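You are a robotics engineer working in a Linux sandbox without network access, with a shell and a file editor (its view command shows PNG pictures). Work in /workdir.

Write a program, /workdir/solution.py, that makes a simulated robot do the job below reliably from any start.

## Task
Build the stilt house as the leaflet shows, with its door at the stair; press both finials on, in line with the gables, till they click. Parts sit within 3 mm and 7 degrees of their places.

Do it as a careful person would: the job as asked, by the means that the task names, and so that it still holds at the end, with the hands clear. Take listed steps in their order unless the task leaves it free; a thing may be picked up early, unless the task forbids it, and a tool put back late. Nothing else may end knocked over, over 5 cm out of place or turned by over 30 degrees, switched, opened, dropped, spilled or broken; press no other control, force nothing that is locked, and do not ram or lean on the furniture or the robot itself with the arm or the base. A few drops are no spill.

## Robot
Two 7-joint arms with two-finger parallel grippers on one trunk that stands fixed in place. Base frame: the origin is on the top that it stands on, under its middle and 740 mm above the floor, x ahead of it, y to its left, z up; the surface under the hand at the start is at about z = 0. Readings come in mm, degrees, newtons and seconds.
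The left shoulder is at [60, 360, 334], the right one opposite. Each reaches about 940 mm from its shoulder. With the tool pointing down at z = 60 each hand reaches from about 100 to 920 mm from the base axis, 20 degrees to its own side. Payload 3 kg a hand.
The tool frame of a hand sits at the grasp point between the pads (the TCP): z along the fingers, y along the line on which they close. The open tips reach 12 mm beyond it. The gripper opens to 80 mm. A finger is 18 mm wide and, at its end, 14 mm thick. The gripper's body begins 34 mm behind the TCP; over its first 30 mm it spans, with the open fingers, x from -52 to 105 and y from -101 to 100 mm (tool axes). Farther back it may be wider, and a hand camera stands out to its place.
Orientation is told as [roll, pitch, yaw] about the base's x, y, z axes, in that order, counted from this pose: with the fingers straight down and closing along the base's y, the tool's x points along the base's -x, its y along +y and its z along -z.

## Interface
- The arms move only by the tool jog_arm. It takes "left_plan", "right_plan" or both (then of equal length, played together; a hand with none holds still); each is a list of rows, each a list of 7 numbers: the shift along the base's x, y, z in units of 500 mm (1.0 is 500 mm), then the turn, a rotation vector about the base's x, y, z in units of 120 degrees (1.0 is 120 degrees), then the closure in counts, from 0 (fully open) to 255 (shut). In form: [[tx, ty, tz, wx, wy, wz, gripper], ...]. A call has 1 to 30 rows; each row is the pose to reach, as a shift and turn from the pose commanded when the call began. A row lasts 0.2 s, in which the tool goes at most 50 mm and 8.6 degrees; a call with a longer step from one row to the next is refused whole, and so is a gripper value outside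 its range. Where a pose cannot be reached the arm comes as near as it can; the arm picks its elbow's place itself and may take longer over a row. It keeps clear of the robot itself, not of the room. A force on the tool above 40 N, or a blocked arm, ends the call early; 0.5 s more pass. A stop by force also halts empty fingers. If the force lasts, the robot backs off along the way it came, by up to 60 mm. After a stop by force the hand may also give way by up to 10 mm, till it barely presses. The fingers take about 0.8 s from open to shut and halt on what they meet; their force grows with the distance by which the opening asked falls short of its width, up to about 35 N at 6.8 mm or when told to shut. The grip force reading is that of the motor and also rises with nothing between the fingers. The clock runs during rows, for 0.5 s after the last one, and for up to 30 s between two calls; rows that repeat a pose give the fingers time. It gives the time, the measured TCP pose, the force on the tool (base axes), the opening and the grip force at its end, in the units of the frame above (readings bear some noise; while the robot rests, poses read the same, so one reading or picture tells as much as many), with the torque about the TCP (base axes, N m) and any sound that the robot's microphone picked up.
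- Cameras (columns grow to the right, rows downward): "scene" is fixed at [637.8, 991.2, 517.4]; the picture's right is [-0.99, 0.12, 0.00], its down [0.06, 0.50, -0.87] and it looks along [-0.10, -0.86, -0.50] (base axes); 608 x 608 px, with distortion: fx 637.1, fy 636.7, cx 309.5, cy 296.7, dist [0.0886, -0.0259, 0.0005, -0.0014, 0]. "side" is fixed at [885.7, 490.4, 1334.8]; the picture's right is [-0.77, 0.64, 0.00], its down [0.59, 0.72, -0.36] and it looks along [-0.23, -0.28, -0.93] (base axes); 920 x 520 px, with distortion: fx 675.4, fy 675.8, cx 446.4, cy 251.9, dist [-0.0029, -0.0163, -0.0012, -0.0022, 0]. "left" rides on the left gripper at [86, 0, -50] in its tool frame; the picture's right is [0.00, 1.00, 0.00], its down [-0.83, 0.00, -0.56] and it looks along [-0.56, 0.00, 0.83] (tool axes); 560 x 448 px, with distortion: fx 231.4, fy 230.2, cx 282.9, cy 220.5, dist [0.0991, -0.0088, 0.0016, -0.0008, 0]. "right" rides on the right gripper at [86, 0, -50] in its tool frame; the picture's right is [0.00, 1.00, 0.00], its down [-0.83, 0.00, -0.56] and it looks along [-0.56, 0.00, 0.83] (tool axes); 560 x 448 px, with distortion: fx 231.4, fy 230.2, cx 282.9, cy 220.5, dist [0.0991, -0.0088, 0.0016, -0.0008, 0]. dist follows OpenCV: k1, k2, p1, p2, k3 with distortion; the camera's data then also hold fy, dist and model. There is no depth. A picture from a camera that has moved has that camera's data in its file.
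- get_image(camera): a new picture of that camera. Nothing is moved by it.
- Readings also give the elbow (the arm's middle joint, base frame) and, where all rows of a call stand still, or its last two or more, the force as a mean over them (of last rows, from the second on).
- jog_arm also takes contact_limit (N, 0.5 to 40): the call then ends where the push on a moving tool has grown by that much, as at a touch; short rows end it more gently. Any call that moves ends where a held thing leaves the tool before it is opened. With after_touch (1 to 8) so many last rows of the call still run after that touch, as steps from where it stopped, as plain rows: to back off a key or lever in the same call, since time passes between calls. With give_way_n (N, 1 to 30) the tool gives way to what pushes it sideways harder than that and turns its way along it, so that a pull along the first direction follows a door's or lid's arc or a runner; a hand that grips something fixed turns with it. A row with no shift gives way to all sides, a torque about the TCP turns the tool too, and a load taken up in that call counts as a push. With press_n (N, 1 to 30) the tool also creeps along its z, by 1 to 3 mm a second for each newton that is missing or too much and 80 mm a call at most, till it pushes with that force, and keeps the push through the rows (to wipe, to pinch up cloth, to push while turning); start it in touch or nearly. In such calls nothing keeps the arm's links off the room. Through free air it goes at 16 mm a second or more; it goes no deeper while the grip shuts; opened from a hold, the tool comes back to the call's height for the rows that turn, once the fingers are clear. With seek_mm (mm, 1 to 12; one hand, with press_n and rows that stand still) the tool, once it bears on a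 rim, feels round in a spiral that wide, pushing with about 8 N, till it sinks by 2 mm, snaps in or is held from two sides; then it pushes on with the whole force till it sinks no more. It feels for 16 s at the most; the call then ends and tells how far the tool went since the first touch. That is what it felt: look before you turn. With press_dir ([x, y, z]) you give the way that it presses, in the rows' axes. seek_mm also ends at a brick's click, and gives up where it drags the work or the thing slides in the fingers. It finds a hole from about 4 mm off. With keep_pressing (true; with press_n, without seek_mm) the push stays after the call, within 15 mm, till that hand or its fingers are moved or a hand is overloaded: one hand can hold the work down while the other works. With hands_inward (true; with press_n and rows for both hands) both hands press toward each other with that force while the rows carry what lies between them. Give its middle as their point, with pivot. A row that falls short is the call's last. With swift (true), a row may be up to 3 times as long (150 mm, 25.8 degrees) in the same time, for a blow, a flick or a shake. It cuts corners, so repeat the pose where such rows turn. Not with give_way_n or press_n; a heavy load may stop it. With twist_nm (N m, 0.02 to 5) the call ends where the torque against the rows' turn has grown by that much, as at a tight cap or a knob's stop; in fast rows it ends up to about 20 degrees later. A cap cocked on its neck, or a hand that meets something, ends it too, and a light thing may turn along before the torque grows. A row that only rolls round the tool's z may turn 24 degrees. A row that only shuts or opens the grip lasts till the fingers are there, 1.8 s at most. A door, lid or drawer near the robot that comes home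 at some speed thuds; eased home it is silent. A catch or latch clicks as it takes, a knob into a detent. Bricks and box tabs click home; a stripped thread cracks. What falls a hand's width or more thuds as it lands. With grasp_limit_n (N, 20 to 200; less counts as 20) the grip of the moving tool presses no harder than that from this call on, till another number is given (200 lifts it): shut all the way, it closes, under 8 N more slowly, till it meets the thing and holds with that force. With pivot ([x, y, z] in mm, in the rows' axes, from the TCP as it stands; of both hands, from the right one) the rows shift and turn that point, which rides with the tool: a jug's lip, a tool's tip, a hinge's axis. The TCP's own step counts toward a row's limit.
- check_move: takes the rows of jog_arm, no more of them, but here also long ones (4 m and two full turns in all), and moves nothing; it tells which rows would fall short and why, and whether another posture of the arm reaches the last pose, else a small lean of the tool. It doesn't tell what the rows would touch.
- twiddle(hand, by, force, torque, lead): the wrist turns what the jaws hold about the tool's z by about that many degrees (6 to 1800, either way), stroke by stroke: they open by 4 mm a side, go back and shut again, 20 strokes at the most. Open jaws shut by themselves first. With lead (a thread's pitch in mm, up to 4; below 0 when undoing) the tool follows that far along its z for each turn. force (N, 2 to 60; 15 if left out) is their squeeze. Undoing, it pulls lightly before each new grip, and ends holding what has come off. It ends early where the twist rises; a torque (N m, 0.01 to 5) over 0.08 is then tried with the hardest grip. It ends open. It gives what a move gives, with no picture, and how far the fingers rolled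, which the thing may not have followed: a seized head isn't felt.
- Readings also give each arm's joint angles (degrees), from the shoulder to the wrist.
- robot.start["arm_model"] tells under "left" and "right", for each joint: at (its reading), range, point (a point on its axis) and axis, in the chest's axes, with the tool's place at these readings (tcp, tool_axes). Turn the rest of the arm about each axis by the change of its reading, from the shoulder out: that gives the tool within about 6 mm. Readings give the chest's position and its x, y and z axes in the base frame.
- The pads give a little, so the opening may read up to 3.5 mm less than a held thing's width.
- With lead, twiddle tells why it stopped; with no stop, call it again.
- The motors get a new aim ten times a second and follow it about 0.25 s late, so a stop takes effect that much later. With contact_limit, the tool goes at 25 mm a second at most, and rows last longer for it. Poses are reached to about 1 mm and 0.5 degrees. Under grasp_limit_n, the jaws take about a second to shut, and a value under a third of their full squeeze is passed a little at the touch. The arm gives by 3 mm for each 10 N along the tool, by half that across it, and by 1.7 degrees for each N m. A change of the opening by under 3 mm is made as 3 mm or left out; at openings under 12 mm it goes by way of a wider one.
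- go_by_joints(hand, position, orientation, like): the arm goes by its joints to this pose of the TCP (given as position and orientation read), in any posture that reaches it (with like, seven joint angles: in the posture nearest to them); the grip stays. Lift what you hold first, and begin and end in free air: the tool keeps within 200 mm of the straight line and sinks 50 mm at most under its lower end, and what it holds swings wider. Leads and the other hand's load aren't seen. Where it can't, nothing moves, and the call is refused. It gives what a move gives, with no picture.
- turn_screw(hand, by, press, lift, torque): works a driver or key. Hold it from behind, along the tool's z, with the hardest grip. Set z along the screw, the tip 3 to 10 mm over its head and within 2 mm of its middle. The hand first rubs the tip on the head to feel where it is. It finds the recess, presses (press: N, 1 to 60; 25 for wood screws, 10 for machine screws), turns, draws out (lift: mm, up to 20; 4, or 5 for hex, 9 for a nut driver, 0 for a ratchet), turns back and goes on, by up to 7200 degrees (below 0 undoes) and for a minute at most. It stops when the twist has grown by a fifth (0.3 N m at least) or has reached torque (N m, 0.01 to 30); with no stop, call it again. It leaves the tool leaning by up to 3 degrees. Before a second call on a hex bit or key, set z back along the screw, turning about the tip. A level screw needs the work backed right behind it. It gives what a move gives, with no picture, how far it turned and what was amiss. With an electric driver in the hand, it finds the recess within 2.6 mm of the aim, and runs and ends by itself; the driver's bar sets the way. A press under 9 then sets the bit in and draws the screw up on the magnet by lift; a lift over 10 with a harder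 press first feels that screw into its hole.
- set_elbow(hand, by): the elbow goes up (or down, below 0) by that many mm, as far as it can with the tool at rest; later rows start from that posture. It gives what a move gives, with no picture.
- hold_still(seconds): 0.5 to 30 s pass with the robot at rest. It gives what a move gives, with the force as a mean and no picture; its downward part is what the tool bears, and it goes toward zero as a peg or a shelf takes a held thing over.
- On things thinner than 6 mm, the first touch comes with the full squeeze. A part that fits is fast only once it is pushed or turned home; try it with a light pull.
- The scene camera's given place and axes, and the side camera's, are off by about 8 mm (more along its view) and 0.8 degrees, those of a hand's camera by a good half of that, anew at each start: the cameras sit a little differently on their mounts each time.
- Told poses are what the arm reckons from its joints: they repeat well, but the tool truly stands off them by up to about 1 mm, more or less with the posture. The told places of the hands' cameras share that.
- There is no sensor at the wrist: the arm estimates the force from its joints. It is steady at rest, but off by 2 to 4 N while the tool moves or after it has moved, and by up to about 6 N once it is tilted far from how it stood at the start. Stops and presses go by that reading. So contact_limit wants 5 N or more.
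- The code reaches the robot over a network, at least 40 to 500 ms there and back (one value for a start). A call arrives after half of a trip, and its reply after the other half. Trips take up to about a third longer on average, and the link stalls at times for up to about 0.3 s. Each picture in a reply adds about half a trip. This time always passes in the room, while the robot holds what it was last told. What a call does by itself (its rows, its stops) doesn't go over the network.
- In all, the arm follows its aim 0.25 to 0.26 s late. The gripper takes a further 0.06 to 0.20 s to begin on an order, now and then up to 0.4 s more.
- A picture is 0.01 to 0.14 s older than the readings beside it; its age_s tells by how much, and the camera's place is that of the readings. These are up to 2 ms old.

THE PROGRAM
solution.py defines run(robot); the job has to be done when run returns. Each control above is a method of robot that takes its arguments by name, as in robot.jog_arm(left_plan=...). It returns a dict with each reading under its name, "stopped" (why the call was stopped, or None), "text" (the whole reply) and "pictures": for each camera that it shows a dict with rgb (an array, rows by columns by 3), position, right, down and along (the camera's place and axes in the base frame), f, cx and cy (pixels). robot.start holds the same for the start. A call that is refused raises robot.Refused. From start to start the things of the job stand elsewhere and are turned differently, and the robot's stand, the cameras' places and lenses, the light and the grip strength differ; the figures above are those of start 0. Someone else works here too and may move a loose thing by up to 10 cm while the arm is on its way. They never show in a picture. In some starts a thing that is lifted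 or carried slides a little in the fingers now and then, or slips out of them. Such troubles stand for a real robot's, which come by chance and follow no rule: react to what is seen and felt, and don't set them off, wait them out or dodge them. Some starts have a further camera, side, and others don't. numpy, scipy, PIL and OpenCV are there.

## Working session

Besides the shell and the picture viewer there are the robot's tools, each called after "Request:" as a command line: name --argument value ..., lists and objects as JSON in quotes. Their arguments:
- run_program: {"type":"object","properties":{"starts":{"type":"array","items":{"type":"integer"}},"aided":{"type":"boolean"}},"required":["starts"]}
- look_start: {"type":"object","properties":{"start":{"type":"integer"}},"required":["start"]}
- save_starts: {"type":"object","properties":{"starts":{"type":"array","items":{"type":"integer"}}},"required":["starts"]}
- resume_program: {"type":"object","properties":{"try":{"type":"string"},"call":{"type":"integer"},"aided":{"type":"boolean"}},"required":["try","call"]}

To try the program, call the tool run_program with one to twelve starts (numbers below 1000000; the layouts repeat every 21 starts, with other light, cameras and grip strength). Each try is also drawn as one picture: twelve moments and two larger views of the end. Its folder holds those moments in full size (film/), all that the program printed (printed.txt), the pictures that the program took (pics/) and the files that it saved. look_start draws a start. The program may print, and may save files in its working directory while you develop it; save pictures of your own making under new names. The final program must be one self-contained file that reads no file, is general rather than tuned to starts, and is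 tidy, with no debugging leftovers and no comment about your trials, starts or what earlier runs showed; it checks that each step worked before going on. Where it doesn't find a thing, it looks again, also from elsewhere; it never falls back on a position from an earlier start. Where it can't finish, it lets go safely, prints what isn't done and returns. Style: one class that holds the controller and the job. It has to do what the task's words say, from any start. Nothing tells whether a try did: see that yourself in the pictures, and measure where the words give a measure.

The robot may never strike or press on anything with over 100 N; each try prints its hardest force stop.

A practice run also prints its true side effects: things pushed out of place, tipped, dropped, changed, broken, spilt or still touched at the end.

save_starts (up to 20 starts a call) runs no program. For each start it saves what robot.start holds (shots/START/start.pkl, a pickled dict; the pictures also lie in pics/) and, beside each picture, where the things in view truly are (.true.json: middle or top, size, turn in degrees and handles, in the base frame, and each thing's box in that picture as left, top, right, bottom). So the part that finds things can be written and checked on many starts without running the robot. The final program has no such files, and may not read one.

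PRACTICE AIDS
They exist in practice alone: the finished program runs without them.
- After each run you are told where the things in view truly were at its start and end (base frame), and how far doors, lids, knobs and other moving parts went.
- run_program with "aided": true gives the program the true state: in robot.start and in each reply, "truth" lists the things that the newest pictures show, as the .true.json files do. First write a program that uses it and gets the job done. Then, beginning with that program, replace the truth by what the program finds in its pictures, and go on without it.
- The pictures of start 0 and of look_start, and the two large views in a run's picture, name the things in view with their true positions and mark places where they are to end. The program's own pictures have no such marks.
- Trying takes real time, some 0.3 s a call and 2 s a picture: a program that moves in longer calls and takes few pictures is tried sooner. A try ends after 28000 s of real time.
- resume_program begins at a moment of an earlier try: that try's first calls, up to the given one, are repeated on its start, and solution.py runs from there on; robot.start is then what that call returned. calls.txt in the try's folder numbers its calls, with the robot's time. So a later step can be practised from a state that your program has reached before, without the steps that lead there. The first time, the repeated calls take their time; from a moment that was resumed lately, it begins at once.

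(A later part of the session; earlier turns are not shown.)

```bash
cd /workdir/src; cat p90_stock.py p92_job.py
```

```text
    # ------------------------------------------------------------------ taking stock

    def look_from(self, arm, target, distance, heading, dip):
        """A view of a point from there, or None if the hand does not get there."""
        stance = self.stance(arm, self.view_pose(target, distance, heading, dip))
        roomy = stance and self.gap_to_things(stance, self.standing()) > 24
        return self.look(arm) if roomy and self.try_travel(arm, stance) else None

    def look_over(self, hand):
        """Views from high up of a hand's side of the table."""
        views = [self.look_from(self.arms[hand], *outlook) for outlook in self.OUTLOOKS[hand]]
        return [view for view in views if view]

    def look_about(self, place, distance, dip, count):
        """Views of a place from some sides, by the nearer hand as far as it gets there."""
        views, taken = [], []
        for arm in sorted(self.arms.values(), key=lambda each: norm(each.points[0] - place)):
            if len(views) < count and not arm.load:
                self.keep_away(self.other(arm), place)
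                side = np.sign(arm.points[0, 1])
                for heading in -side * np.array([0, 80, 160, -70, 120, 40, -35, 200]):
                    if len(views) < count and all(abs((heading - each + 180) % 360 - 180) > 35 for each in taken):
                        if view := self.look_from(arm, place, distance, heading, dip):
                            views.append(view)
                            taken.append(heading)
        return views

    def keep_away(self, arm, place):
        """Parks an arm that stands near a place."""
        balls = self.arm_balls(arm)
        if (norm(balls[:, :2] - place[:2], axis=1) - balls[:, 3]).min() < 170:
            self.park(arm)

    def first_rests(self, kind):
        """How a part is laid out for the job."""
        heights = {"stilt": 6, "gable": 16, "window wall": 16, "door wall": 16, "finial": 8}
        return self.pose([(0, 0, heights.get(kind, 0))], (0, 90 * (kind == "finial"), 0))

    def fallen_rests(self, shape, count=2000):
        """Many ways in which a part may lie: on any side or aslant, on the table or on things."""
        hull = ConvexHull(shape.corners)
        slants = self.random.normal(size=(count, 3)) * self.random.choice((1e-3, 0.15, 0.6), (count, 1))
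        downs = self.unit(hull.equations[self.some_faces(hull, count), :3] + slants)
        poses = self.pose(turn=self.unit(np.cross(downs, (0, 0, -1))) * np.degrees(np.arccos(-downs[:, 2:])))
        poses[:, 2, 3] = (self.random.choice((0, 0, 0, 0, 8, 17, 17, 17, 45, 74), count)
                          - (poses[:, 2, :3] @ shape.corners.T).min(axis=1))
        return poses

    def discover(self, kind, views):
        """Finds a thing as it is laid out; if the views do not show it, it is sought in more."""
        for more in (None, "left", "right"):
            views = views + (self.look_over(more) if more else [])
            thing, merit = self.find(kind, views, self.first_rests(kind))
            if merit > (0.1 if kind == "board" else 0.25):
                self.things.append(thing)
                return thing
        raise RuntimeError(f"no {kind} is seen")

    def add_rack(self, kind):
        """Puts a rack under the row of parts that stand in it."""
        places = np.array([thing.pose[:2, 3] for thing in self.things if thing.kind in self.RACKS[kind]])
        x, y = np.linalg.svd(places - places.mean(axis=0))[2][0]
        pose = self.pose((*places.mean(axis=0), 0), (0, 0, np.degrees(np.arctan2(y, x))))
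        self.things.append(self.make_thing(kind, pose))

    def calibrate(self, views, things, reaches):
        """Finds how both cameras sit on their mounts from things that many views share."""
        for view in views:
            view.play = 0.3
        groups = [([thing], self.on_level(4, 4)) for thing in things]
        self.fit(views, groups, reaches, eyes=list(self.arms.values()))

    def calibrate_roughly(self, views):
        """Turns each view so that it shows the board in its place, and calibrates from that."""
        pose, aligned = self.board.pose, []
        for view in views:
            merit = self.search_about(self.board, [view], pose, self.spread(10, (0, 0, 2)),
                                      self.spread(5, 1))
            if merit > 0.45:
                camera = self.camera(view)
                view.offset = inv(camera) @ pose @ inv(self.board.pose) @ camera
                aligned.append(view)
            self.board.pose = pose
        self.calibrate(aligned, [self.board], (2, 3, 2, 2))

    def tell_walls_apart(self, views):
        """Swaps the two walls if the views suit that better."""
        walls = [thing for thing in self.things if thing.kind in ("window wall", "door wall")]
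        merits = []
        for _ in range(2):
            walls[0].pose, walls[1].pose = walls[1].pose, walls[0].pose
            merits.append(sum(self.merit(wall, views) for wall in walls))
        if merits[0] > merits[1]:
            walls[0].pose, walls[1].pose = walls[1].pose, walls[0].pose

    def take_stock(self):
        """Finds the board, the leaflet and all parts, and calibrates both cameras on them."""
        sides = {hand: self.look_over(hand) for hand in ("right", "left")}
        views = sides["right"] + sides["left"]
        self.board = self.discover("board", views)
        self.calibrate_roughly(views)
        self.discover("leaflet", views)
        for rack, kinds in self.RACKS.items():
            for kind in kinds:
                self.discover(kind, sides["right"])
            self.add_rack(rack)
        self.tell_walls_apart(sides["right"])
        for kind in ("roof", "floor", "jar", "finial", "finial", "stair"):
            self.discover(kind, sides["left"])
        for arm in self.arms.values():
            side = np.sign(arm.points[0, 1])
            near = (self.look_from(arm, self.middle(self.board), 240, -side * heading, dip)
                    for heading, dip in ((160, 75), (80, 55), (0, 70)))
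            views += [view for view in near if view]
            self.park(arm)
        parts = [thing for thing in self.things if thing.kind != "leaflet"]
        self.calibrate(views, parts, (4, 3, 2, 1.5, 1.5))
        corners = np.vstack([self.carry(thing.pose, thing.shape.corners)[:, :2] for thing in self.things])
        self.table = corners.min(axis=0), corners.max(axis=0)

    # ------------------------------------------------------------------ finding a part again

    def best_place(self, thing, views, distance):
        """Where the views best show a missing part, with the merit.

        It may be where it was, in a seat close by, shifted on the table, or fallen over.
        """
        near, found = (self.middle(thing), distance), []
        seats = [seat for seat in self.seats if seat.kind == thing.kind and not self.occupant(seat)
                 and norm((self.home(seat) - thing.pose)[:2, 3]) < 12]
        seated = [min(self.goals(seat), key=lambda goal: abs(self.twist(goal, thing.pose))) for seat in seats]
        for pose in [thing.pose] + seated:
            same = self.changed(thing, pose=pose)
            found.append((same, self.search_about(same, views, pose, self.spread(2, 4), self.spread(1.5, 2))))
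        rests = np.array([self.first_rests(thing.kind)[0], thing.pose])
        for level in (True, False):
            if max(merit for _, merit in found) < 0.6:
                found.append(self.find(thing.kind, views, rests, near, level))
            rests = self.fallen_rests(thing.shape)
        return max(found, key=lambda each: each[1])

    def seek(self, thing):
        """Looks for a missing part about its last place, in ever wider rings. Returns the close views."""
        place, views = np.append(self.middle(thing)[:2], max(40, 0.6 * self.middle(thing)[2])), []
        for distance, dip, ring in ((270, 65, 200), (330, 48, 300), (420, 75, 900)):
            views += self.look_about(place, distance, dip, 3)
            found, merit = self.best_place(thing, views, ring) if views else (None, 0)
            if merit > 0.25:
                self.things.append(found)
                close = self.look_about(self.middle(found), 150 + thing.shape.radius, 60, 2)
                self.things.pop()
                found, merit = self.best_place(found, close + views[-3:], 40)
                if merit > 0.4:
                    thing.pose = self.raised(found.pose, max(0, -self.lowest(found)))
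                    return close + views
        raise RuntimeError(f"the {thing.kind} is not found again")

    def clash(self, one, other):
        """Whether two parts reach well into each other."""
        return any(self.depth_in(planes, self.carry(inv(outer.pose) @ inner.pose, inner.shape.cloud.T)).max() > 4
                   for inner, outer in ((one, other), (other, one)) for planes in outer.shape.planes)

    def check_things(self, things, views):
        """Measures things anew in views that show them; those that are not there go missing.

        Parts that others have been built upon cannot have left their seats. A loose part
        cannot be where another one has come to lie.
        """
        for thing in things:
            if thing.seat and not self.has_headroom(thing, thing.pose):
                continue
            if self.is_loose(thing) and any(self.clash(thing, other) for other in self.things
                                            if other.astray and other is not thing):
                self.miss(thing)
            elif sum(self.visible_edges(view, thing, self.things)[3].sum() for view in views) > 60:
                seen = self.changed(thing)
                self.things = self.without(self.things, [thing])
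                merit = self.search_about(seen, views, seen.pose, self.spread(1.5, 2), self.spread(1.5, 2))
                self.things.append(thing)
                shift, turn = self.difference(thing.pose, seen.pose)
                if merit < 0.2 or (merit > 0.4 and (norm(shift) > 3.5 or norm(turn) > 6)):
                    self.miss(thing)

    def landed(self, thing):
        """The pose of a part that has sunk straight down onto what is below it."""
        points = self.carry(thing.pose, thing.shape.cloud.T[::4])
        return self.raised(thing.pose, -max(0, (points[:, 2] - self.levels(points, self.standing(thing))).min()))

    def miss(self, thing):
        if self.holder(thing):
            self.holder(thing).load = None
            thing.pose = self.landed(thing)
        self.things = self.without(self.things, [thing])
        self.missing.append(thing)
        thing.seat, thing.astray = None, True

    def find_missing(self):
        """Finds all missing parts again, and checks what lies round about them."""
        for arm in self.arms.values():
            if self.missing and not arm.load:
                self.back_off(arm)
        checked = []
        while self.missing:
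            thing, start = self.missing[0], self.missing[0].pose
            views = self.seek(thing)
            if thing is self.board:
                for part in self.house()[1:]:
                    part.pose = thing.pose @ inv(start) @ part.pose
            self.things.append(self.missing.pop(0))
            self.measure_house(views)
            self.settle(thing)
            checked.append(thing)
            near = [each for each in self.without(self.standing(), checked + self.missing) if each.kind not in self.FIXTURES
                    and norm(self.middle(each) - self.middle(thing)) < 120 + each.shape.radius]
            self.check_things(near, views)
            checked += near

    def back_off(self, arm):
        """Takes a low hand straight up, if it is free to go."""
        way = self.leg(arm, [self.raised(arm.tool, max(0, 170 - arm.tool[2, 3]))], self.gap)
        if way:
            self.jog(arm, [stance.tool for stance in way[1:]])

    # ------------------------------------------------------------------ the job

    def make_seats(self):
        """The leaflet's steps: each part, what bears it, its place there, and how deep it goes in."""
        steps = [("stilt", "board", (x, y, 6), 0, 12) for y in (44, 2) for x in (-44, 44)]
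        steps += [("floor", "board", (0, 23, 66), 0, 11),
                  ("window wall", "floor", (0, 35.5, 8), 0, 8),
                  ("door wall", "floor", (0, -35.5, 8), 0, 8),
                  ("gable", "floor", (-59.5, 0, 8), 90, 8), ("gable", "floor", (59.5, 0, 8), 90, 8),
                  ("jar", "board", (47, -62, 13), 0, 5), ("stair", "board", (0, -53.5, 13), 0, 5),
                  ("roof", "floor", (0, 0, 40.3), 0, 12),
                  ("finial", "roof", (-57, 0, 82), 0, 8), ("finial", "roof", (57, 0, 82), 0, 8)]
        return [Record(kind=kind, base=self.of_kind(base)[0], entry=entry, clicked=False, mishaps=0,
                       pose=self.pose(place, (0, 0, yaw))) for kind, base, place, yaw, entry in steps]

    def of_kind(self, kind):
        return [thing for thing in self.things if thing.kind == kind]

    def twins(self, seat):
        """The ways in which a part may go into its seat; a finial first goes on loose, turned anyhow."""
        if seat.kind == "finial":
            return [self.pose((0, 0, 2.5), (0, 0, yaw)) for yaw in range(0, 360, 20)]
        return self.shapes[seat.kind].twins

    def goals(self, seat):
        return [self.home(seat) @ twin for twin in self.twins(seat)]

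    def lay_aside(self, thing, plan):
        if not self.holder(thing):
            self.pick(thing, plan)
        self.put_down(plan)

    def pass_on(self, thing, plan):
        """Hands a part over; one that lies is only picked up, and measured for a new plan."""
        if self.holder(thing):
            self.hand_over(plan)
        else:
            self.pick(thing, plan.first)
            self.measure_load(plan.first.arm, [self.look(plan.first.arm)])

    def plan_regrip(self, thing, goals):
        """A move that lays a part down so that one hand can then bring it to a goal, or None."""
        known = {}
        return self.plan_aside(thing, self.first_rests(thing.kind)[0],
                               lambda: self.plan_move(thing, goals, None, self.FAIR_COST, known))

    def plan_tumble(self, thing):
        """A move that turns a small part which is upside down half way back, onto a side; or None."""
        sides = [self.pose(turn=tilt * axis) for tilt in (-72, 72, -105, 105) for axis in np.eye(3)[:2]
                 if thing.shape.radius < self.SMALL and self.lean(thing.pose) > max(99, abs(tilt) + 20)]
        return next(filter(None, (self.plan_aside(thing, side) for side in sides)), None)

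    def can_lift(self, thing):
        return self.plan_move(thing, [thing.pose], self.grasps(thing.shape) + self.rough_grasps(thing))

    def clear_neighbour(self, thing, goals):
        """Lays aside a loose part that hinders another one, where it lies or at its goal."""
        places = np.array([self.middle(thing), goals[0][:3, 3]])
        loose = sorted(filter(self.is_loose, self.standing(thing)),
                       key=lambda each: cdist(self.carry(each.pose, each.shape.corners), places).min())
        stuck = not self.can_lift(thing)
        for count in range(1, 6 if stuck else 3):
            with self.supposing(loose[:count], self.pose((0, 0, -1000))):
                helps = (self.can_lift(thing) if stuck else
                         self.plan_move(thing, goals, dearest=self.FAIR_COST) or self.plan_regrip(thing, goals))
            for other in loose[count - 1::-1] if helps else []:
                least = cdist([self.middle(other)], places).min() + 50
                if plan := self.plan_aside(other, other.pose,
                                           lambda: cdist([self.middle(other)], places).min() > least):
                    self.lay_aside(other, plan)
                    return True
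        return False

    def set_down(self, arm):
        """Frees a hand. Its part is laid down as it was laid out if that can be done, or else as it hangs."""
        thing = arm.load
        if plan := self.plan_aside(thing, self.first_rests(thing.kind)[0]):
            self.put_down(plan)
            return
        for height in (0, 10, 25):
            if plan := self.plan_aside(thing, self.TOOL_DOWN @ arm.grasp, height=height):
                self.put_down(plan)
                self.lose(thing, "had to be laid down as it hung")
        raise RuntimeError(f"there is no room for the {thing.kind}")

    def empty_hands(self):
        for arm in self.arms.values():
            if arm.load:
                self.set_down(arm)

    def make_way(self, thing, goals):
        """Does one thing toward bringing a part to a goal, if one hand cannot do that at once."""
        holder = self.holder(thing)
        if (holder or thing.astray) and (plan := self.plan_pass(thing, goals)):
            self.pass_on(thing, plan)
        elif plan := self.plan_regrip(thing, goals):
            self.lay_aside(thing, plan)
        elif holder:
            self.set_down(holder)
        elif plan := self.plan_tumble(thing):
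            self.lay_aside(thing, plan)
            self.lose(thing, "had to be laid on its side")
        elif thing.astray and (plan := self.plan_aside(thing, thing.pose)):
            self.lay_aside(thing, plan)
        elif thing.astray and (plan := self.plan_drag(thing)):
            self.drag(thing, plan)
        elif thing.astray and (plan := self.plan_aside(thing, thing.pose, grasps=self.rough_grasps(thing))):
            self.lay_aside(thing, plan)
            self.lose(thing, "had to be fetched out")
        elif not self.clear_neighbour(thing, goals):
            if not (plan := self.plan_pass(thing, goals)):
                return False
            self.pass_on(thing, plan)
        return True

    def candidates(self, seat):
        """The parts for a seat: one that is held, at first one that lies on the board, or else all."""
        things = [thing for thing in self.of_kind(seat.kind) if not thing.seat]
        things.sort(key=lambda thing: (thing.astray, -thing.pose[0, 3]))
        on_board = [thing for thing in things if thing.astray and seat.mishaps < 4
                    and abs(self.carry(inv(self.board.pose), self.middle(thing))[:2]).max() < 110]
        return [thing for thing in things if self.holder(thing)] or on_board or things

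    def choose(self, seat):
        """A part for a seat and a plan for it, after making way for it if need be."""
        dearest = self.FAIR_COST
        for rounds_left in range(10, -1, -1):
            things, goals = self.candidates(seat), self.goals(seat)
            for thing in things:
                if plan := self.plan_move(thing, goals, dearest=dearest):
                    return thing, plan
            if dearest == np.inf:
                break
            if rounds_left < 2 or not any(self.make_way(thing, goals) for thing in things):
                dearest = np.inf
        seat.mishaps += 3
        self.empty_hands()
        self.lose(things[0], "cannot be gripped")

    def fill(self, seat):
        thing, plan = self.choose(seat)
        twin = self.twins(seat)[plan.index]
        if not self.holder(thing):
            self.post_watcher(thing, plan.place, seat.entry + 7, plan.pick)
            self.pick(thing, plan)
        seat.clicked = False
        self.insert(plan.arm, seat, twin)
        self.check_seat(plan.arm, thing)

    def occupant(self, seat):
        return next((thing for thing in self.things if thing.seat is seat), None)

    def open_seats(self):
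        return [seat for seat in self.seats
                if not self.occupant(seat) or (seat.kind == "finial" and not seat.clicked)]

    def work_on(self, seat):
        """Does what is next for a seat. After a mishap the job goes on from how things then are."""
        try:
            if seat.mishaps % 3 == 2:
                self.empty_hands()
            if self.occupant(seat):
                self.press_on(self.occupant(seat), seat)
            else:
                self.fill(seat)
        except (RuntimeError, self.robot.Refused) as mishap:
            seat.mishaps += 1
            if seat.mishaps > 11:
                raise
            print(f"Trying again: {mishap}.")
        self.find_missing()

    def inspect(self):
        """Looks at the finished house from all round."""
        views = self.look_about(self.middle(self.board) + (0, 0, 90), 290, 40, 3)
        self.check_things(self.house(), views)
        self.find_missing()

    def centre_roof(self):
        """Draws the roof back by a finial if it stands off its seat."""
        for seat in self.seats[:-3:-1] * 2:
            if norm(self.roof_slip()) > 1.5:
                self.work_on(seat)

    def build(self):
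        self.take_stock()
        self.seats = self.make_seats()
        for _ in range(3):
            while seats := self.open_seats():
                self.work_on(seats[0])
            self.centre_roof()
            self.inspect()
            if not self.open_seats():
                return
        raise RuntimeError("parts keep leaving their seats")

    def clear_hands(self):
        """Sets down what a hand still holds, and takes both hands away."""
        for _ in range(3):
            with contextlib.suppress(RuntimeError, self.robot.Refused):
                self.empty_hands()
        for arm in self.arms.values():
            with contextlib.suppress(RuntimeError, self.robot.Refused):
                self.back_off(arm)
                self.park(arm)

    def run(self):
        try:
            self.build()
        except (RuntimeError, self.robot.Refused) as trouble:
            left = ", ".join(seat.kind for seat in self.open_seats()) if self.seats else "all parts"
            print(f"Not done, since {trouble}. Not in place: {left or 'nothing that is known of'}.")
        self.clear_hands()


def run(robot):
    StiltHouseBuilder(robot).run()
```

```bash
cd /workdir/src; cat p8_plan.py
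```

```text
    # ------------------------------------------------------------------ choosing grips

    def bite(self, shape, tool, width):
        """How far a part reaches onto the pads from their rims, on the worse of its sides."""
        x, y, z = self.carry(inv(tool), shape.cloud.T).T
        depths = np.minimum(9 - abs(x), 12 - z)
        return min(depths[side * y > width / 2 - 1].max(initial=0) for side in (-1, 1))

    def grasps(self, shape):
        """The ways to hold a part: the tool's pose on it, the width and a cost for each.

        A small part may also be taken with the corners of the pads, by a hand that lies far over.
        """
        if shape.grasps is None:
            shape.grasps = []
            part = Record(kind="part", shape=shape, pose=np.eye(4))
            first, _, usual, _ = shape.pinches[0]
            for point, axis, width, backs, *surcharge in shape.pinches:
                pinch = self.pose(point)
                across = np.cross(axis, (1, 0, 0)) if axis[2] else (0, 0, -1)
                pinch[:3, :3] = np.transpose([np.cross(axis, across), axis, across])
                holds = [(angle, (0, 0, -back)) for angle in range(0, 360, 10) for back in backs]
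                if shape.radius < 27:
                    holds += [(angle + 90 * k, (6.5, 0, -9.5)) for angle in (40, 45, 50) for k in range(4)]
                for (angle, offset), flip in itertools.product(holds, (0, 180)):
                    tool = pinch @ self.pose(turn=(0, angle, 0)) @ self.spun(flip) @ self.pose(offset)
                    bite = self.bite(shape, tool, width)
                    if bite > 2.4 and all(self.box_gap(self.hand_boxes(width + slack), tool, [part], 3) > gap
                                          for slack, gap in ((6, 1.8), (1, 0.3))):
                        cost = (3 * offset[0] - offset[2] + 0.3 * norm(np.subtract(point, first))
                                + 2 * abs(width - usual) + 15 * max(0, 4.5 - bite) + sum(surcharge))
                        shape.grasps.append(Record(tool=tool, width=width, rough=False, cost=cost))
        return shape.grasps

    def rough_grasps(self, thing):
        """Grips across a small part as it lies, from any side. The pads will turn it as they shut."""
        points = dict.fromkeys(tuple(pinch[0]) for pinch in thing.shape.pinches if thing.shape.radius < self.SMALL)
        grasps = []
        for point, yaw, lean, back in itertools.product(list(points)[:3], range(0, 360, 15),
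                                                        range(-45, 46, 15), (3, 7, 10)):
            tool = (self.pose(self.carry(thing.pose, np.array(point)), (0, 0, yaw))
                    @ self.pose(turn=(0, lean, 0)) @ self.TOOL_DOWN @ self.pose((0, 0, -back)))
            x, y, z = self.carry(inv(tool) @ thing.pose, thing.shape.cloud.T).T
            low, high = np.percentile(y[(abs(x) < 12) & (z < 14)], (0, 100))
            grasps.append(Record(tool=inv(thing.pose) @ tool @ self.pose((0, (low + high) / 2, 0)),
                                 width=high - low, rough=True, cost=3 * (high - low) + back ** 2))
        return grasps

    def over(self, tool, height):
        """A tool on its way up from a grip; if it closes aslant or lies low, it first backs out."""
        low = tool[2, 3] < 22.5 and tool[2, 2] > -0.8
        back = min(height, 70 if low else 30 if abs(tool[2, 1]) > 0.1 else 0)
        return self.raised(tool @ self.pose((0, 0, -back)), height - back)

    def room_at(self, thing, pose, grasp, slacks, held):
        """A cost for how tight and how blind it is to come down on a part at a pose, and the best opening.

        A part that is held already is taken as it sits, even if it touches the hand.
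        """
        tool, things, least = pose @ grasp.tool, self.standing(thing), 0.5 if held else 2
        part, best = self.changed(thing, pose=pose), (np.inf, None)
        for slack in slacks:
            opening, gap = min(grasp.width + 2 * slack, self.FULL_OPENING), np.inf
            for height in (0, 12, 30, 60):
                passing, own = self.over(tool, height), [] if held and not height else [part]
                gap = min(gap, self.hand_gap(passing, opening, things, most=10))
                if gap < least or self.box_gap(self.hand_boxes(opening), passing, own, most=2) < 0.9 * least:
                    break
            else:
                best = min(best, (max(0, 9 - gap) ** 2 + 1.5 * (slacks[-1] - slack), opening))
            if gap < least:
                break
        cost, opening = best
        if opening:
            camera = self.carry(self.raised(tool, 12), self.CAMERA_PLACE)
            points = self.carry(self.raised(pose, 12), thing.shape.skin[:40, :3])
            cost += 300 * max(0, np.mean(self.free_share(camera, points, things) < 1) - 0.15)
        return cost, opening

    def has_headroom(self, thing, pose):
        """Whether a part at a pose is free to go straight up; holes and slots may hold it."""
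        points = self.carry(pose, thing.shape.cloud.T[::4])
        middle = self.carry(pose, thing.shape.middle)
        points[:, :2] += 2.5 * self.unit(middle[:2] - points[:, :2])
        return all(self.free_share(middle + (0, 0, 1e4), points + (0, 0, 3 if self.is_loose(other) else 15),
                                   [other]).min() > 1 for other in self.standing(thing))

    def is_loose(self, thing):
        return not thing.seat and thing.kind not in ("board", *self.FIXTURES)

    def has_porch(self, stance, things):
        """Whether an arm can leave a stance by some porch, and come back to it."""
        gap = functools.partial(self.gap_to_things, things=things)
        ways = (self.leg(stance, corners, gap) for corners in self.porches(stance))
        return any(way and self.keeps_to(way[-1], way[::-1]) for way in ways)

    def access(self, arm, thing, pose, grasp, opening):
        """An arm's stances at a part with this pose and clear above it, or None if it has none."""
        tool, things = pose @ grasp.tool, self.standing(thing)
        stance = self.stance(arm, tool, opening=opening, load=thing, grasp=inv(grasp.tool))
        if not stance:
            return None
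        for rise in range(30, 200, 10):
            top = self.over(tool, rise)
            if min(self.hand_gap(top, opening, things + [self.changed(thing, pose=pose)]),
                   self.load_gap(thing.shape, top @ stance.grasp, things)) >= self.TRAVEL_GAP:
                break
        way, least = self.follow(stance, self.line(tool, top)), self.TRAVEL_GAP - 2 * bool(arm.load)
        if (way and min(self.link_gap(each, things) for each in [stance] + way) >= least
                and self.has_porch(way[-1], things)):
            return Record(low=stance, top=way[-1], rise=rise)
        return None

    def awkwardness(self, arm, tools, most_lean):
        """Costs for poses that grow with lean and turn, across the robot's middle, and with each vain try."""
        leans = self.lean(tools, (0, 0, -1))
        costs = (leans ** 1.5 / 8 + 0.02 * abs(self.twist(self.TOOL_DOWN, tools))
                 + 0.15 * np.maximum(0, -tools[..., 1, 3] * np.sign(arm.points[0, 1])))
        for vain in arm.vain:
            near = norm(tools[..., :2, 3] - vain[:2, 3], axis=-1) < 60
            costs += 30 * near * (norm((tools - vain)[..., :3, :3], axis=(-2, -1)) < 0.5)
        return np.where((leans < most_lean) & (self.least(self.hand_boxes(10), tools, 2) > -1), costs, np.inf)

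    def holder(self, thing):
        return next((arm for arm in self.arms.values() if arm.load is thing), None)

    @staticmethod
    def once(known, key, method, *arguments):
        """What a method gives; it is worked out only the first time, and kept in known."""
        if key not in known:
            known[key] = method(*arguments)
        return known[key]

    def options(self, thing, goals, arms, grasps, known, picking=False, dearest=np.inf):
        """Arms, grips and goals that leave room to set a part down, and if picking, to pick it up.

        They come by rising cost. Room is checked, and adds to the cost, only as they come up.
        """
        tools, queue = np.array([grasp.tool for grasp in grasps]), []
        for side, arm in enumerate(arms):
            costs = self.awkwardness(arm, np.array(goals)[:, None] @ tools, 95)
            costs += [grasp.cost for grasp in grasps]
            costs += self.awkwardness(arm, thing.pose @ tools, 65) if picking else 0
            queue += [(costs[index, k], side, index, k, None) for index, k in np.argwhere(costs < dearest)]
        heapq.heapify(queue)
        while queue and queue[0][0] < dearest:
            cost, side, index, k, ends = heapq.heappop(queue)
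            arm, grasp = arms[side], grasps[k]
            if ends:
                yield Record(arm=arm, grasp=grasp, index=index, cost=cost, ends=ends)
                continue
            ends = []
            for pose, slacks in [(thing.pose, (2.5, 4, 7, 10))] * picking + [(goals[index], (3, 5, 8))]:
                if cost < dearest:
                    key = slacks, grasp.width, (pose @ grasp.tool + 0.013).round(1).tobytes()
                    tightness, opening = self.once(known, key, self.room_at, thing, pose, grasp, slacks,
                                                   bool(arm.load))
                    cost += tightness
                    ends.append((key, pose, opening))
            if cost < dearest:
                heapq.heappush(queue, (cost, side, index, k, ends))

    def in_reach(self, thing, option, known):
        """Whether the arm gets to both ends of an option; its stances there are then added to it."""
        found = []
        for key, pose, opening in option.ends:
            found.append(self.once(known, (key, option.arm.name), self.access, option.arm, thing,
                                   pose, option.grasp, opening))
            if not found[-1]:
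                return False
        option.pick, option.place = found[0], found[-1]
        return True

    def present_grasp(self, arm):
        return Record(tool=inv(arm.grasp), width=arm.width, cost=0)

    def plan_move(self, thing, goals, grasps=None, dearest=np.inf, known=None):
        """The cheapest way for one hand to bring a part to one of the goals, or None."""
        holder, known = self.holder(thing), {} if known is None else known
        if holder:
            options = self.options(thing, goals, [holder], [self.present_grasp(holder)], known)
        elif self.has_headroom(thing, thing.pose) and self.has_headroom(thing, goals[0]):
            options = self.options(thing, goals, list(self.arms.values()),
                                   grasps or self.grasps(thing.shape), known, True, dearest)
        else:
            return None
        return next((option for option in options if self.in_reach(thing, option, known)), None)

    # ------------------------------------------------------------------ laying a part aside

    def from_edge(self, spots):
        """How far spots lie within the part of the table that the things first stood on."""
        return np.minimum(spots - self.table[0], self.table[1] - spots).min(axis=-1)

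    def free_spots(self, thing):
        """A few spots on the table with room for a part: the handiest on the left, then on the right."""
        spots = np.mgrid[330:720:30, -300:600:30].reshape(2, -1).T.astype(float)
        spots = spots[self.from_edge(spots) > norm(thing.shape.half[:2]) + 20]
        others = np.vstack([self.carry(each.pose, each.shape.cloud.T[::5])[:, :2]
                            for each in self.standing(thing)])
        room = cdist(spots, others).min(axis=1) - norm(thing.shape.half[:2])
        from_house = norm(spots - self.board.pose[:2, 3], axis=1) - thing.shape.radius
        costs = (0.2 * abs(spots[:, 0] - 540) + 0.05 * abs(spots[:, 1] - 350)
                 - np.minimum(room, 80) - 0.7 * np.minimum(from_house, 290))
        best = []
        for count, usable in ((3, room > 10), (5, (room > 10) & (spots[:, 1] < 0))):
            for spot in spots[usable][np.argsort(costs[usable])]:
                if len(best) < count and all(norm(spot - other) > 70 for other in best):
                    best.append(spot)
        return best

    def lying_poses(self, thing, spot, rest):
        """A part on the table at a spot, with the same side up as in a rest and turned every way."""
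        parts = [self.changed(thing, pose=self.spun(yaw) @ rest) for yaw in range(0, 360, 30)]
        return [self.moved(part.pose, (*(spot - self.middle(part)[:2]), -self.lowest(part))) for part in parts]

    @contextlib.contextmanager
    def supposing(self, things, pose):
        """Takes parts to lie at another pose for a while."""
        poses, loads = [thing.pose for thing in things], [arm.load for arm in self.arms.values()]
        for thing in things:
            thing.pose = pose
            if holder := self.holder(thing):
                holder.load = None
        yield
        for thing, start in zip(things, poses):
            thing.pose = start
        for arm, load in zip(self.arms.values(), loads):
            arm.load = load

    def plan_aside(self, thing, rest, suits=lambda: True, height=0, grasps=None):
        """A move that lays a part in a rest at a free spot where it suits; or None."""
        known = {}
        for spot in self.free_spots(thing):
            poses = [self.raised(pose, height) for pose in self.lying_poses(thing, spot, rest)]
            while poses and (plan := self.plan_move(thing, poses, grasps, known=known)):
                plan.pose = poses.pop(plan.index)
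                with self.supposing([thing], plan.pose):
                    if suits():
                        return plan
        return None

    # ------------------------------------------------------------------ drawing a fallen part out

    def hookings(self, thing):
        """Arms and tool poses with room to set a corner of shut fingers into a window; the handiest first."""
        things, found = self.standing(thing), []
        turns = np.array([self.spun(yaw) @ self.pose(turn=(roll, lean, 0)) @ self.TOOL_DOWN
                          for yaw in range(0, 360, 15) for lean in (-56, -38, -20, 20, 38, 56)
                          for roll in (-28, -13, 13, 28)])
        corners = np.einsum("nij,nj->ni", turns[:, :3, :3], -np.sign(turns[:, 2, :3]) * (9, 14, 12))
        for x in thing.shape.hooks:
            tools = turns.copy()
            tools[:, :3, 3] = self.carry(thing.pose, np.array([x, 0, 28])) + (0, 0, 2.5) - corners
            found += [(cost + 0.5 * abs(x), arm, tool) for arm in self.arms.values()
                      for cost, tool in zip(self.awkwardness(arm, tools, 65), tools) if cost < np.inf]
        return [(arm, tool) for _, arm, tool in sorted(found, key=lambda each: each[0])
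                if abs(tool[:3, 2] @ thing.pose[:3, 1]) > 0.45
                and all(self.hand_gap(self.over(tool, height), 0, things, 6) > 3 for height in (0, 12, 30, 60))]

    def overlap(self, thing, pose, others):
        """How many points of a part at a pose lie within other things; a touch at its sides is none."""
        points = self.carry(pose, thing.shape.cloud.T[::2])
        points[:, :2] += 2.5 * self.unit(self.carry(pose, thing.shape.middle)[:2] - points[:, :2])
        return sum(self.covered(each.shape.planes, self.carry(inv(each.pose), points)).sum() for each in others)

    def ledges(self, things):
        return [each for each in things if each.kind in ("board", *self.RACKS)]

    def levels(self, points, things):
        """The heights of the tops of things, or else of the table, over the places of some points."""
        shares = self.free_share(points.mean(axis=0) + (0, 0, 1e4), points * (1, 1, 0), things)
        return np.maximum(0, 1e4 * (1 - shares))

    def laid_flat(self, thing):
        """The pose of a part on the table right below it, on the side that it has most nearly down."""
        axes = np.vstack([thing.pose[:3, :3].T, -thing.pose[:3, :3].T])
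        turn = Rotation.align_vectors((0, 0, 1), axes[axes[:, 2].argmax()])[0].as_rotvec(degrees=True)
        return self.lying_poses(thing, self.middle(thing)[:2], self.pose(turn=turn) @ thing.pose)[0]

    def free_slides(self, thing, below):
        """Shifts by which a part is free to slide: on and off what is below it, but not onto another ledge."""
        things = self.without(self.standing(thing), below)
        checks = [(self.raised(thing.pose, 4), things), (self.raised(self.laid_flat(thing), 4), self.ledges(things))]
        allowed = [self.overlap(thing, *check) for check in checks]
        margin = min(30, self.from_edge(self.middle(thing)[:2]) - 1)
        for heading in range(0, 360, 15):
            for length in range(5, 211, 5):
                shift = length * self.spun(heading)[:3, 0]
                overlaps = [self.overlap(thing, self.moved(pose, shift), others) for pose, others in checks]
                if np.greater(overlaps, allowed).any() or self.from_edge((self.middle(thing) + shift)[:2]) < margin:
                    break
                if length % 30 == 0:
                    yield shift

    def slides(self, thing):
        """Shifts that bring a part to where it can be gripped, or else more into the open; the best first."""
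        things, flat, found = self.standing(thing), self.laid_flat(thing), []
        below = [each for each in self.ledges(things) if self.overlap(thing, self.raised(thing.pose, -3), [each]) > 3]
        tall = np.vstack([self.carry(each.pose, each.shape.cloud.T[::5]) for each in things])
        tall = tall[tall[:, 2] > 40, :2]
        for shift in self.free_slides(thing, below):
            part = self.changed(thing, pose=self.moved(flat, shift))
            level = self.levels(self.carry(part.pose, part.shape.cloud.T[::4]), below).max()
            tipping = level - self.levels(self.middle(part)[None], below)[0]
            part.pose = self.raised(part.pose, level)
            with self.supposing([thing], part.pose):
                plan = self.plan_move(thing, [part.pose])
            room, new_room = cdist([self.middle(each)[:2] for each in (thing, part)], tall).min(axis=1)
            if plan or new_room > room + 8:
                cost = plan.cost + 3 * level + 6 * tipping if plan else 1000 - 2 * new_room
                found.append((cost + 0.4 * norm(shift), self.middle(part) - self.middle(thing)))
        return [shift for _, shift in sorted(found, key=lambda each: each[0])]

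    def plan_drag(self, thing):
        """A way to draw a fallen wall or gable by a window to a better place; or None."""
        hookings, things, known = self.hookings(thing), self.standing(thing), {}
        for shift in self.slides(thing) if hookings else []:
            for k, (arm, tool) in enumerate(hookings):
                poses = self.line(tool, self.moved(tool, shift * (1, 1, 0)), 10) + [self.moved(tool, shift)]
                if all(self.hand_gap(pose, 0, things, 6) > 3 for pose in poses[::-1]):
                    grasp = Record(tool=inv(thing.pose) @ tool, width=0)
                    start = self.once(known, k, self.access, arm, thing, thing.pose, grasp, 0)
                    end = start and self.access(arm, thing, self.moved(thing.pose, shift), grasp, 0)
                    if end and self.keeps_to(start.low, [end.low]):
                        return Record(arm=arm, grasp=grasp, pick=start, place=end, cost=0)
        return None

    # ------------------------------------------------------------------ from hand to hand

    def hands_fit(self, first, second, least=5):
        """Whether two hands can hold a part in these grips, and each come and go along its fingers."""
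        boxes = [self.hand_boxes(min(grasp.width + self.PASSING_SLACK, self.FULL_OPENING))
                 for grasp in (first, second)]
        edges = [(each[:, :1] + self.CUBE_EDGES * (each[:, 1:] - each[:, :1])).reshape(-1, 3) for each in boxes]
        for backs in ((0, 0), (25, 0), (0, 25), (60, 0), (0, 60)):
            tools = [grasp.tool @ self.pose((0, 0, -back)) for grasp, back in zip((first, second), backs)]
            for k in (0, 1):
                points = self.carry(inv(tools[k]) @ tools[1 - k], edges[1 - k])
                if self.box_distances(np.float32(boxes[k]), np.float32(points.T)).min() < least:
                    return False
        return True

    def meeting_poses(self, thing, options):
        """Poses of a part in the air, with each of two hands on its own side of it; the handiest first."""
        sides = [np.sign(option.arm.points[0, 1]) for option in options]
        across = sum(side * option.grasp.tool[:3, 2] for side, option in zip(sides, options))
        level = self.pose(turn=Rotation.align_vectors((0, -1, 0), across)[0].as_rotvec(degrees=True))
        poses = [self.pose(place, (0, 0, yaw)) @ self.pose(turn=(0, roll, 0)) @ level @ self.pose(-thing.shape.middle)
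                 for place in ((560, -100, 250), (560, 100, 280), (600, 0, 330))
                 for yaw in (0, -25, 25) for roll in range(0, 360, 30)]
        costs = sum(self.awkwardness(option.arm, np.array(poses) @ option.grasp.tool, 110) for option in options)
        costs += self.random.uniform(0, 30, len(poses))
        return [poses[k] for k in np.argsort(costs)[:40] if costs[k] < np.inf]

    def meeting(self, thing, options, pose):
        """For each of two arms its stance with the part at a pose, and backed away from it; or None."""
        things, stances = self.standing(thing), []
        for option in options:
            tool = pose @ option.grasp.tool
            near = self.stance(option.arm, tool, load=thing, grasp=inv(option.grasp.tool),
                               opening=min(option.grasp.width + self.PASSING_SLACK, self.FULL_OPENING))
            away = self.line(tool, tool @ self.pose((0, 0, -80 - thing.shape.radius)))
            way = near and self.follow(self.changed(near, load=None), away)
            if not way or min(self.gap_to_things(each, things) for each in [near] + way) < 20:
                return None
            stances.append(Record(near=near, away=way[-1]))
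        for one, other in (stances, stances[::-1]):
            if (self.gap_between(one.near, other.away) < self.TRAVEL_GAP
                    or not self.has_porch(one.near, things) or not self.has_porch(one.away, things)):
                return None
        return stances

    def distinct(self, options, count):
        """The first so many options with another arm or another grip each."""
        best = {}
        for option in itertools.takewhile(lambda _: len(best) < count, options):
            best.setdefault((option.arm.name, id(option.grasp)), option)
        return list(best.values())

    def plan_pass(self, thing, goals):
        """A way to bring a part to one of the goals by passing it from hand to hand, or None."""
        holder, grasps, known = self.holder(thing), self.grasps(thing.shape), {}
        arms = list(self.arms.values())
        if holder:
            firsts = [Record(arm=holder, grasp=self.present_grasp(holder), cost=0)]
        else:
            free = self.has_headroom(thing, thing.pose)
            firsts = self.distinct(self.options(thing, [thing.pose], arms, grasps, known), 200 * free)
        seconds = self.distinct(self.options(thing, goals, self.without(arms, [holder]), grasps, known),
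                                400 * bool(firsts))
        pairs = [(first, second) for first in firsts for second in seconds if first.arm is not second.arm]
        pairs.sort(key=lambda pair: pair[0].cost + pair[1].cost
                   + 80 * pair[0].grasp.tool[:3, 2] @ pair[1].grasp.tool[:3, 2])
        usable = ((first, second) for first, second in pairs[:6000]
                  if self.hands_fit(first.grasp, second.grasp) and self.in_reach(thing, second, known)
                  and (holder or self.in_reach(thing, first, known)))
        for pair in itertools.islice(usable, 25):
            for pose in self.meeting_poses(thing, pair):
                if stances := self.meeting(thing, pair, pose):
                    return Record(first=pair[0], second=pair[1], giving=stances[0], taking=stances[1])
        return None

    # ------------------------------------------------------------------ the watching hand

    def watch_worth(self, watcher, worker, thing):
        """How much a watching camera adds to what the working hand's own camera sees of a part."""
        view = self.imagined_view(watcher, worker)
        weights = self.visible_edges(view, thing, [thing] + self.standing())[3]
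        rays = self.unit(np.array([self.camera(view)[:3, 3], self.carry(worker.tool, self.CAMERA_PLACE)])
                         - self.middle(thing))
        return weights.sum() * norm(np.cross(*rays)) / norm(self.camera(view)[:3, 3] - self.middle(thing))

    def post_watcher(self, thing, access, height, *others):
        """Takes the other hand to where it sees a part that is held that high over a low stance.

        It keeps clear of the working arm's stances in that access and in the others.
        """
        worker = self.changed(access.low, tool=self.raised(access.low.tool, height))
        thing = self.changed(thing, pose=worker.tool @ worker.grasp)
        stances = [stance for each in (access, *others) for stance in (each.low, each.top)]
        watcher, posts = self.other(worker), []
        side = np.sign(watcher.points[0, 1])
        tools = [self.view_pose(self.middle(thing), distance, -side * heading, dip)
                 for heading in range(-10, 191, 20) for distance in (250, 300, 370, 450)
                 for dip in (12, 28, 42)]
        for stance in [watcher] + [self.stance(watcher, tool) for tool in tools]:
            if (stance and abs(stance.joints[4]) < 110 and min(self.gap_between(stance, each) for each in stances) > 30
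                    and self.hand_gap(stance.tool, stance.opening, self.standing()) > 20
                    and self.link_gap(stance, self.standing()) > 20):
                tried = any(norm((stance.tool - vain)[:, 3]) < 130 for vain in watcher.vain[-2:])
                favour = 0.2 if tried else 1.5 if stance is watcher else 1
                posts.append((favour * self.watch_worth(stance, worker, thing), stance))
        for _, stance in sorted(posts, key=lambda post: -post[0])[:8]:
            if self.try_travel(watcher, stance):
                return
        self.park(watcher, *stances)
```

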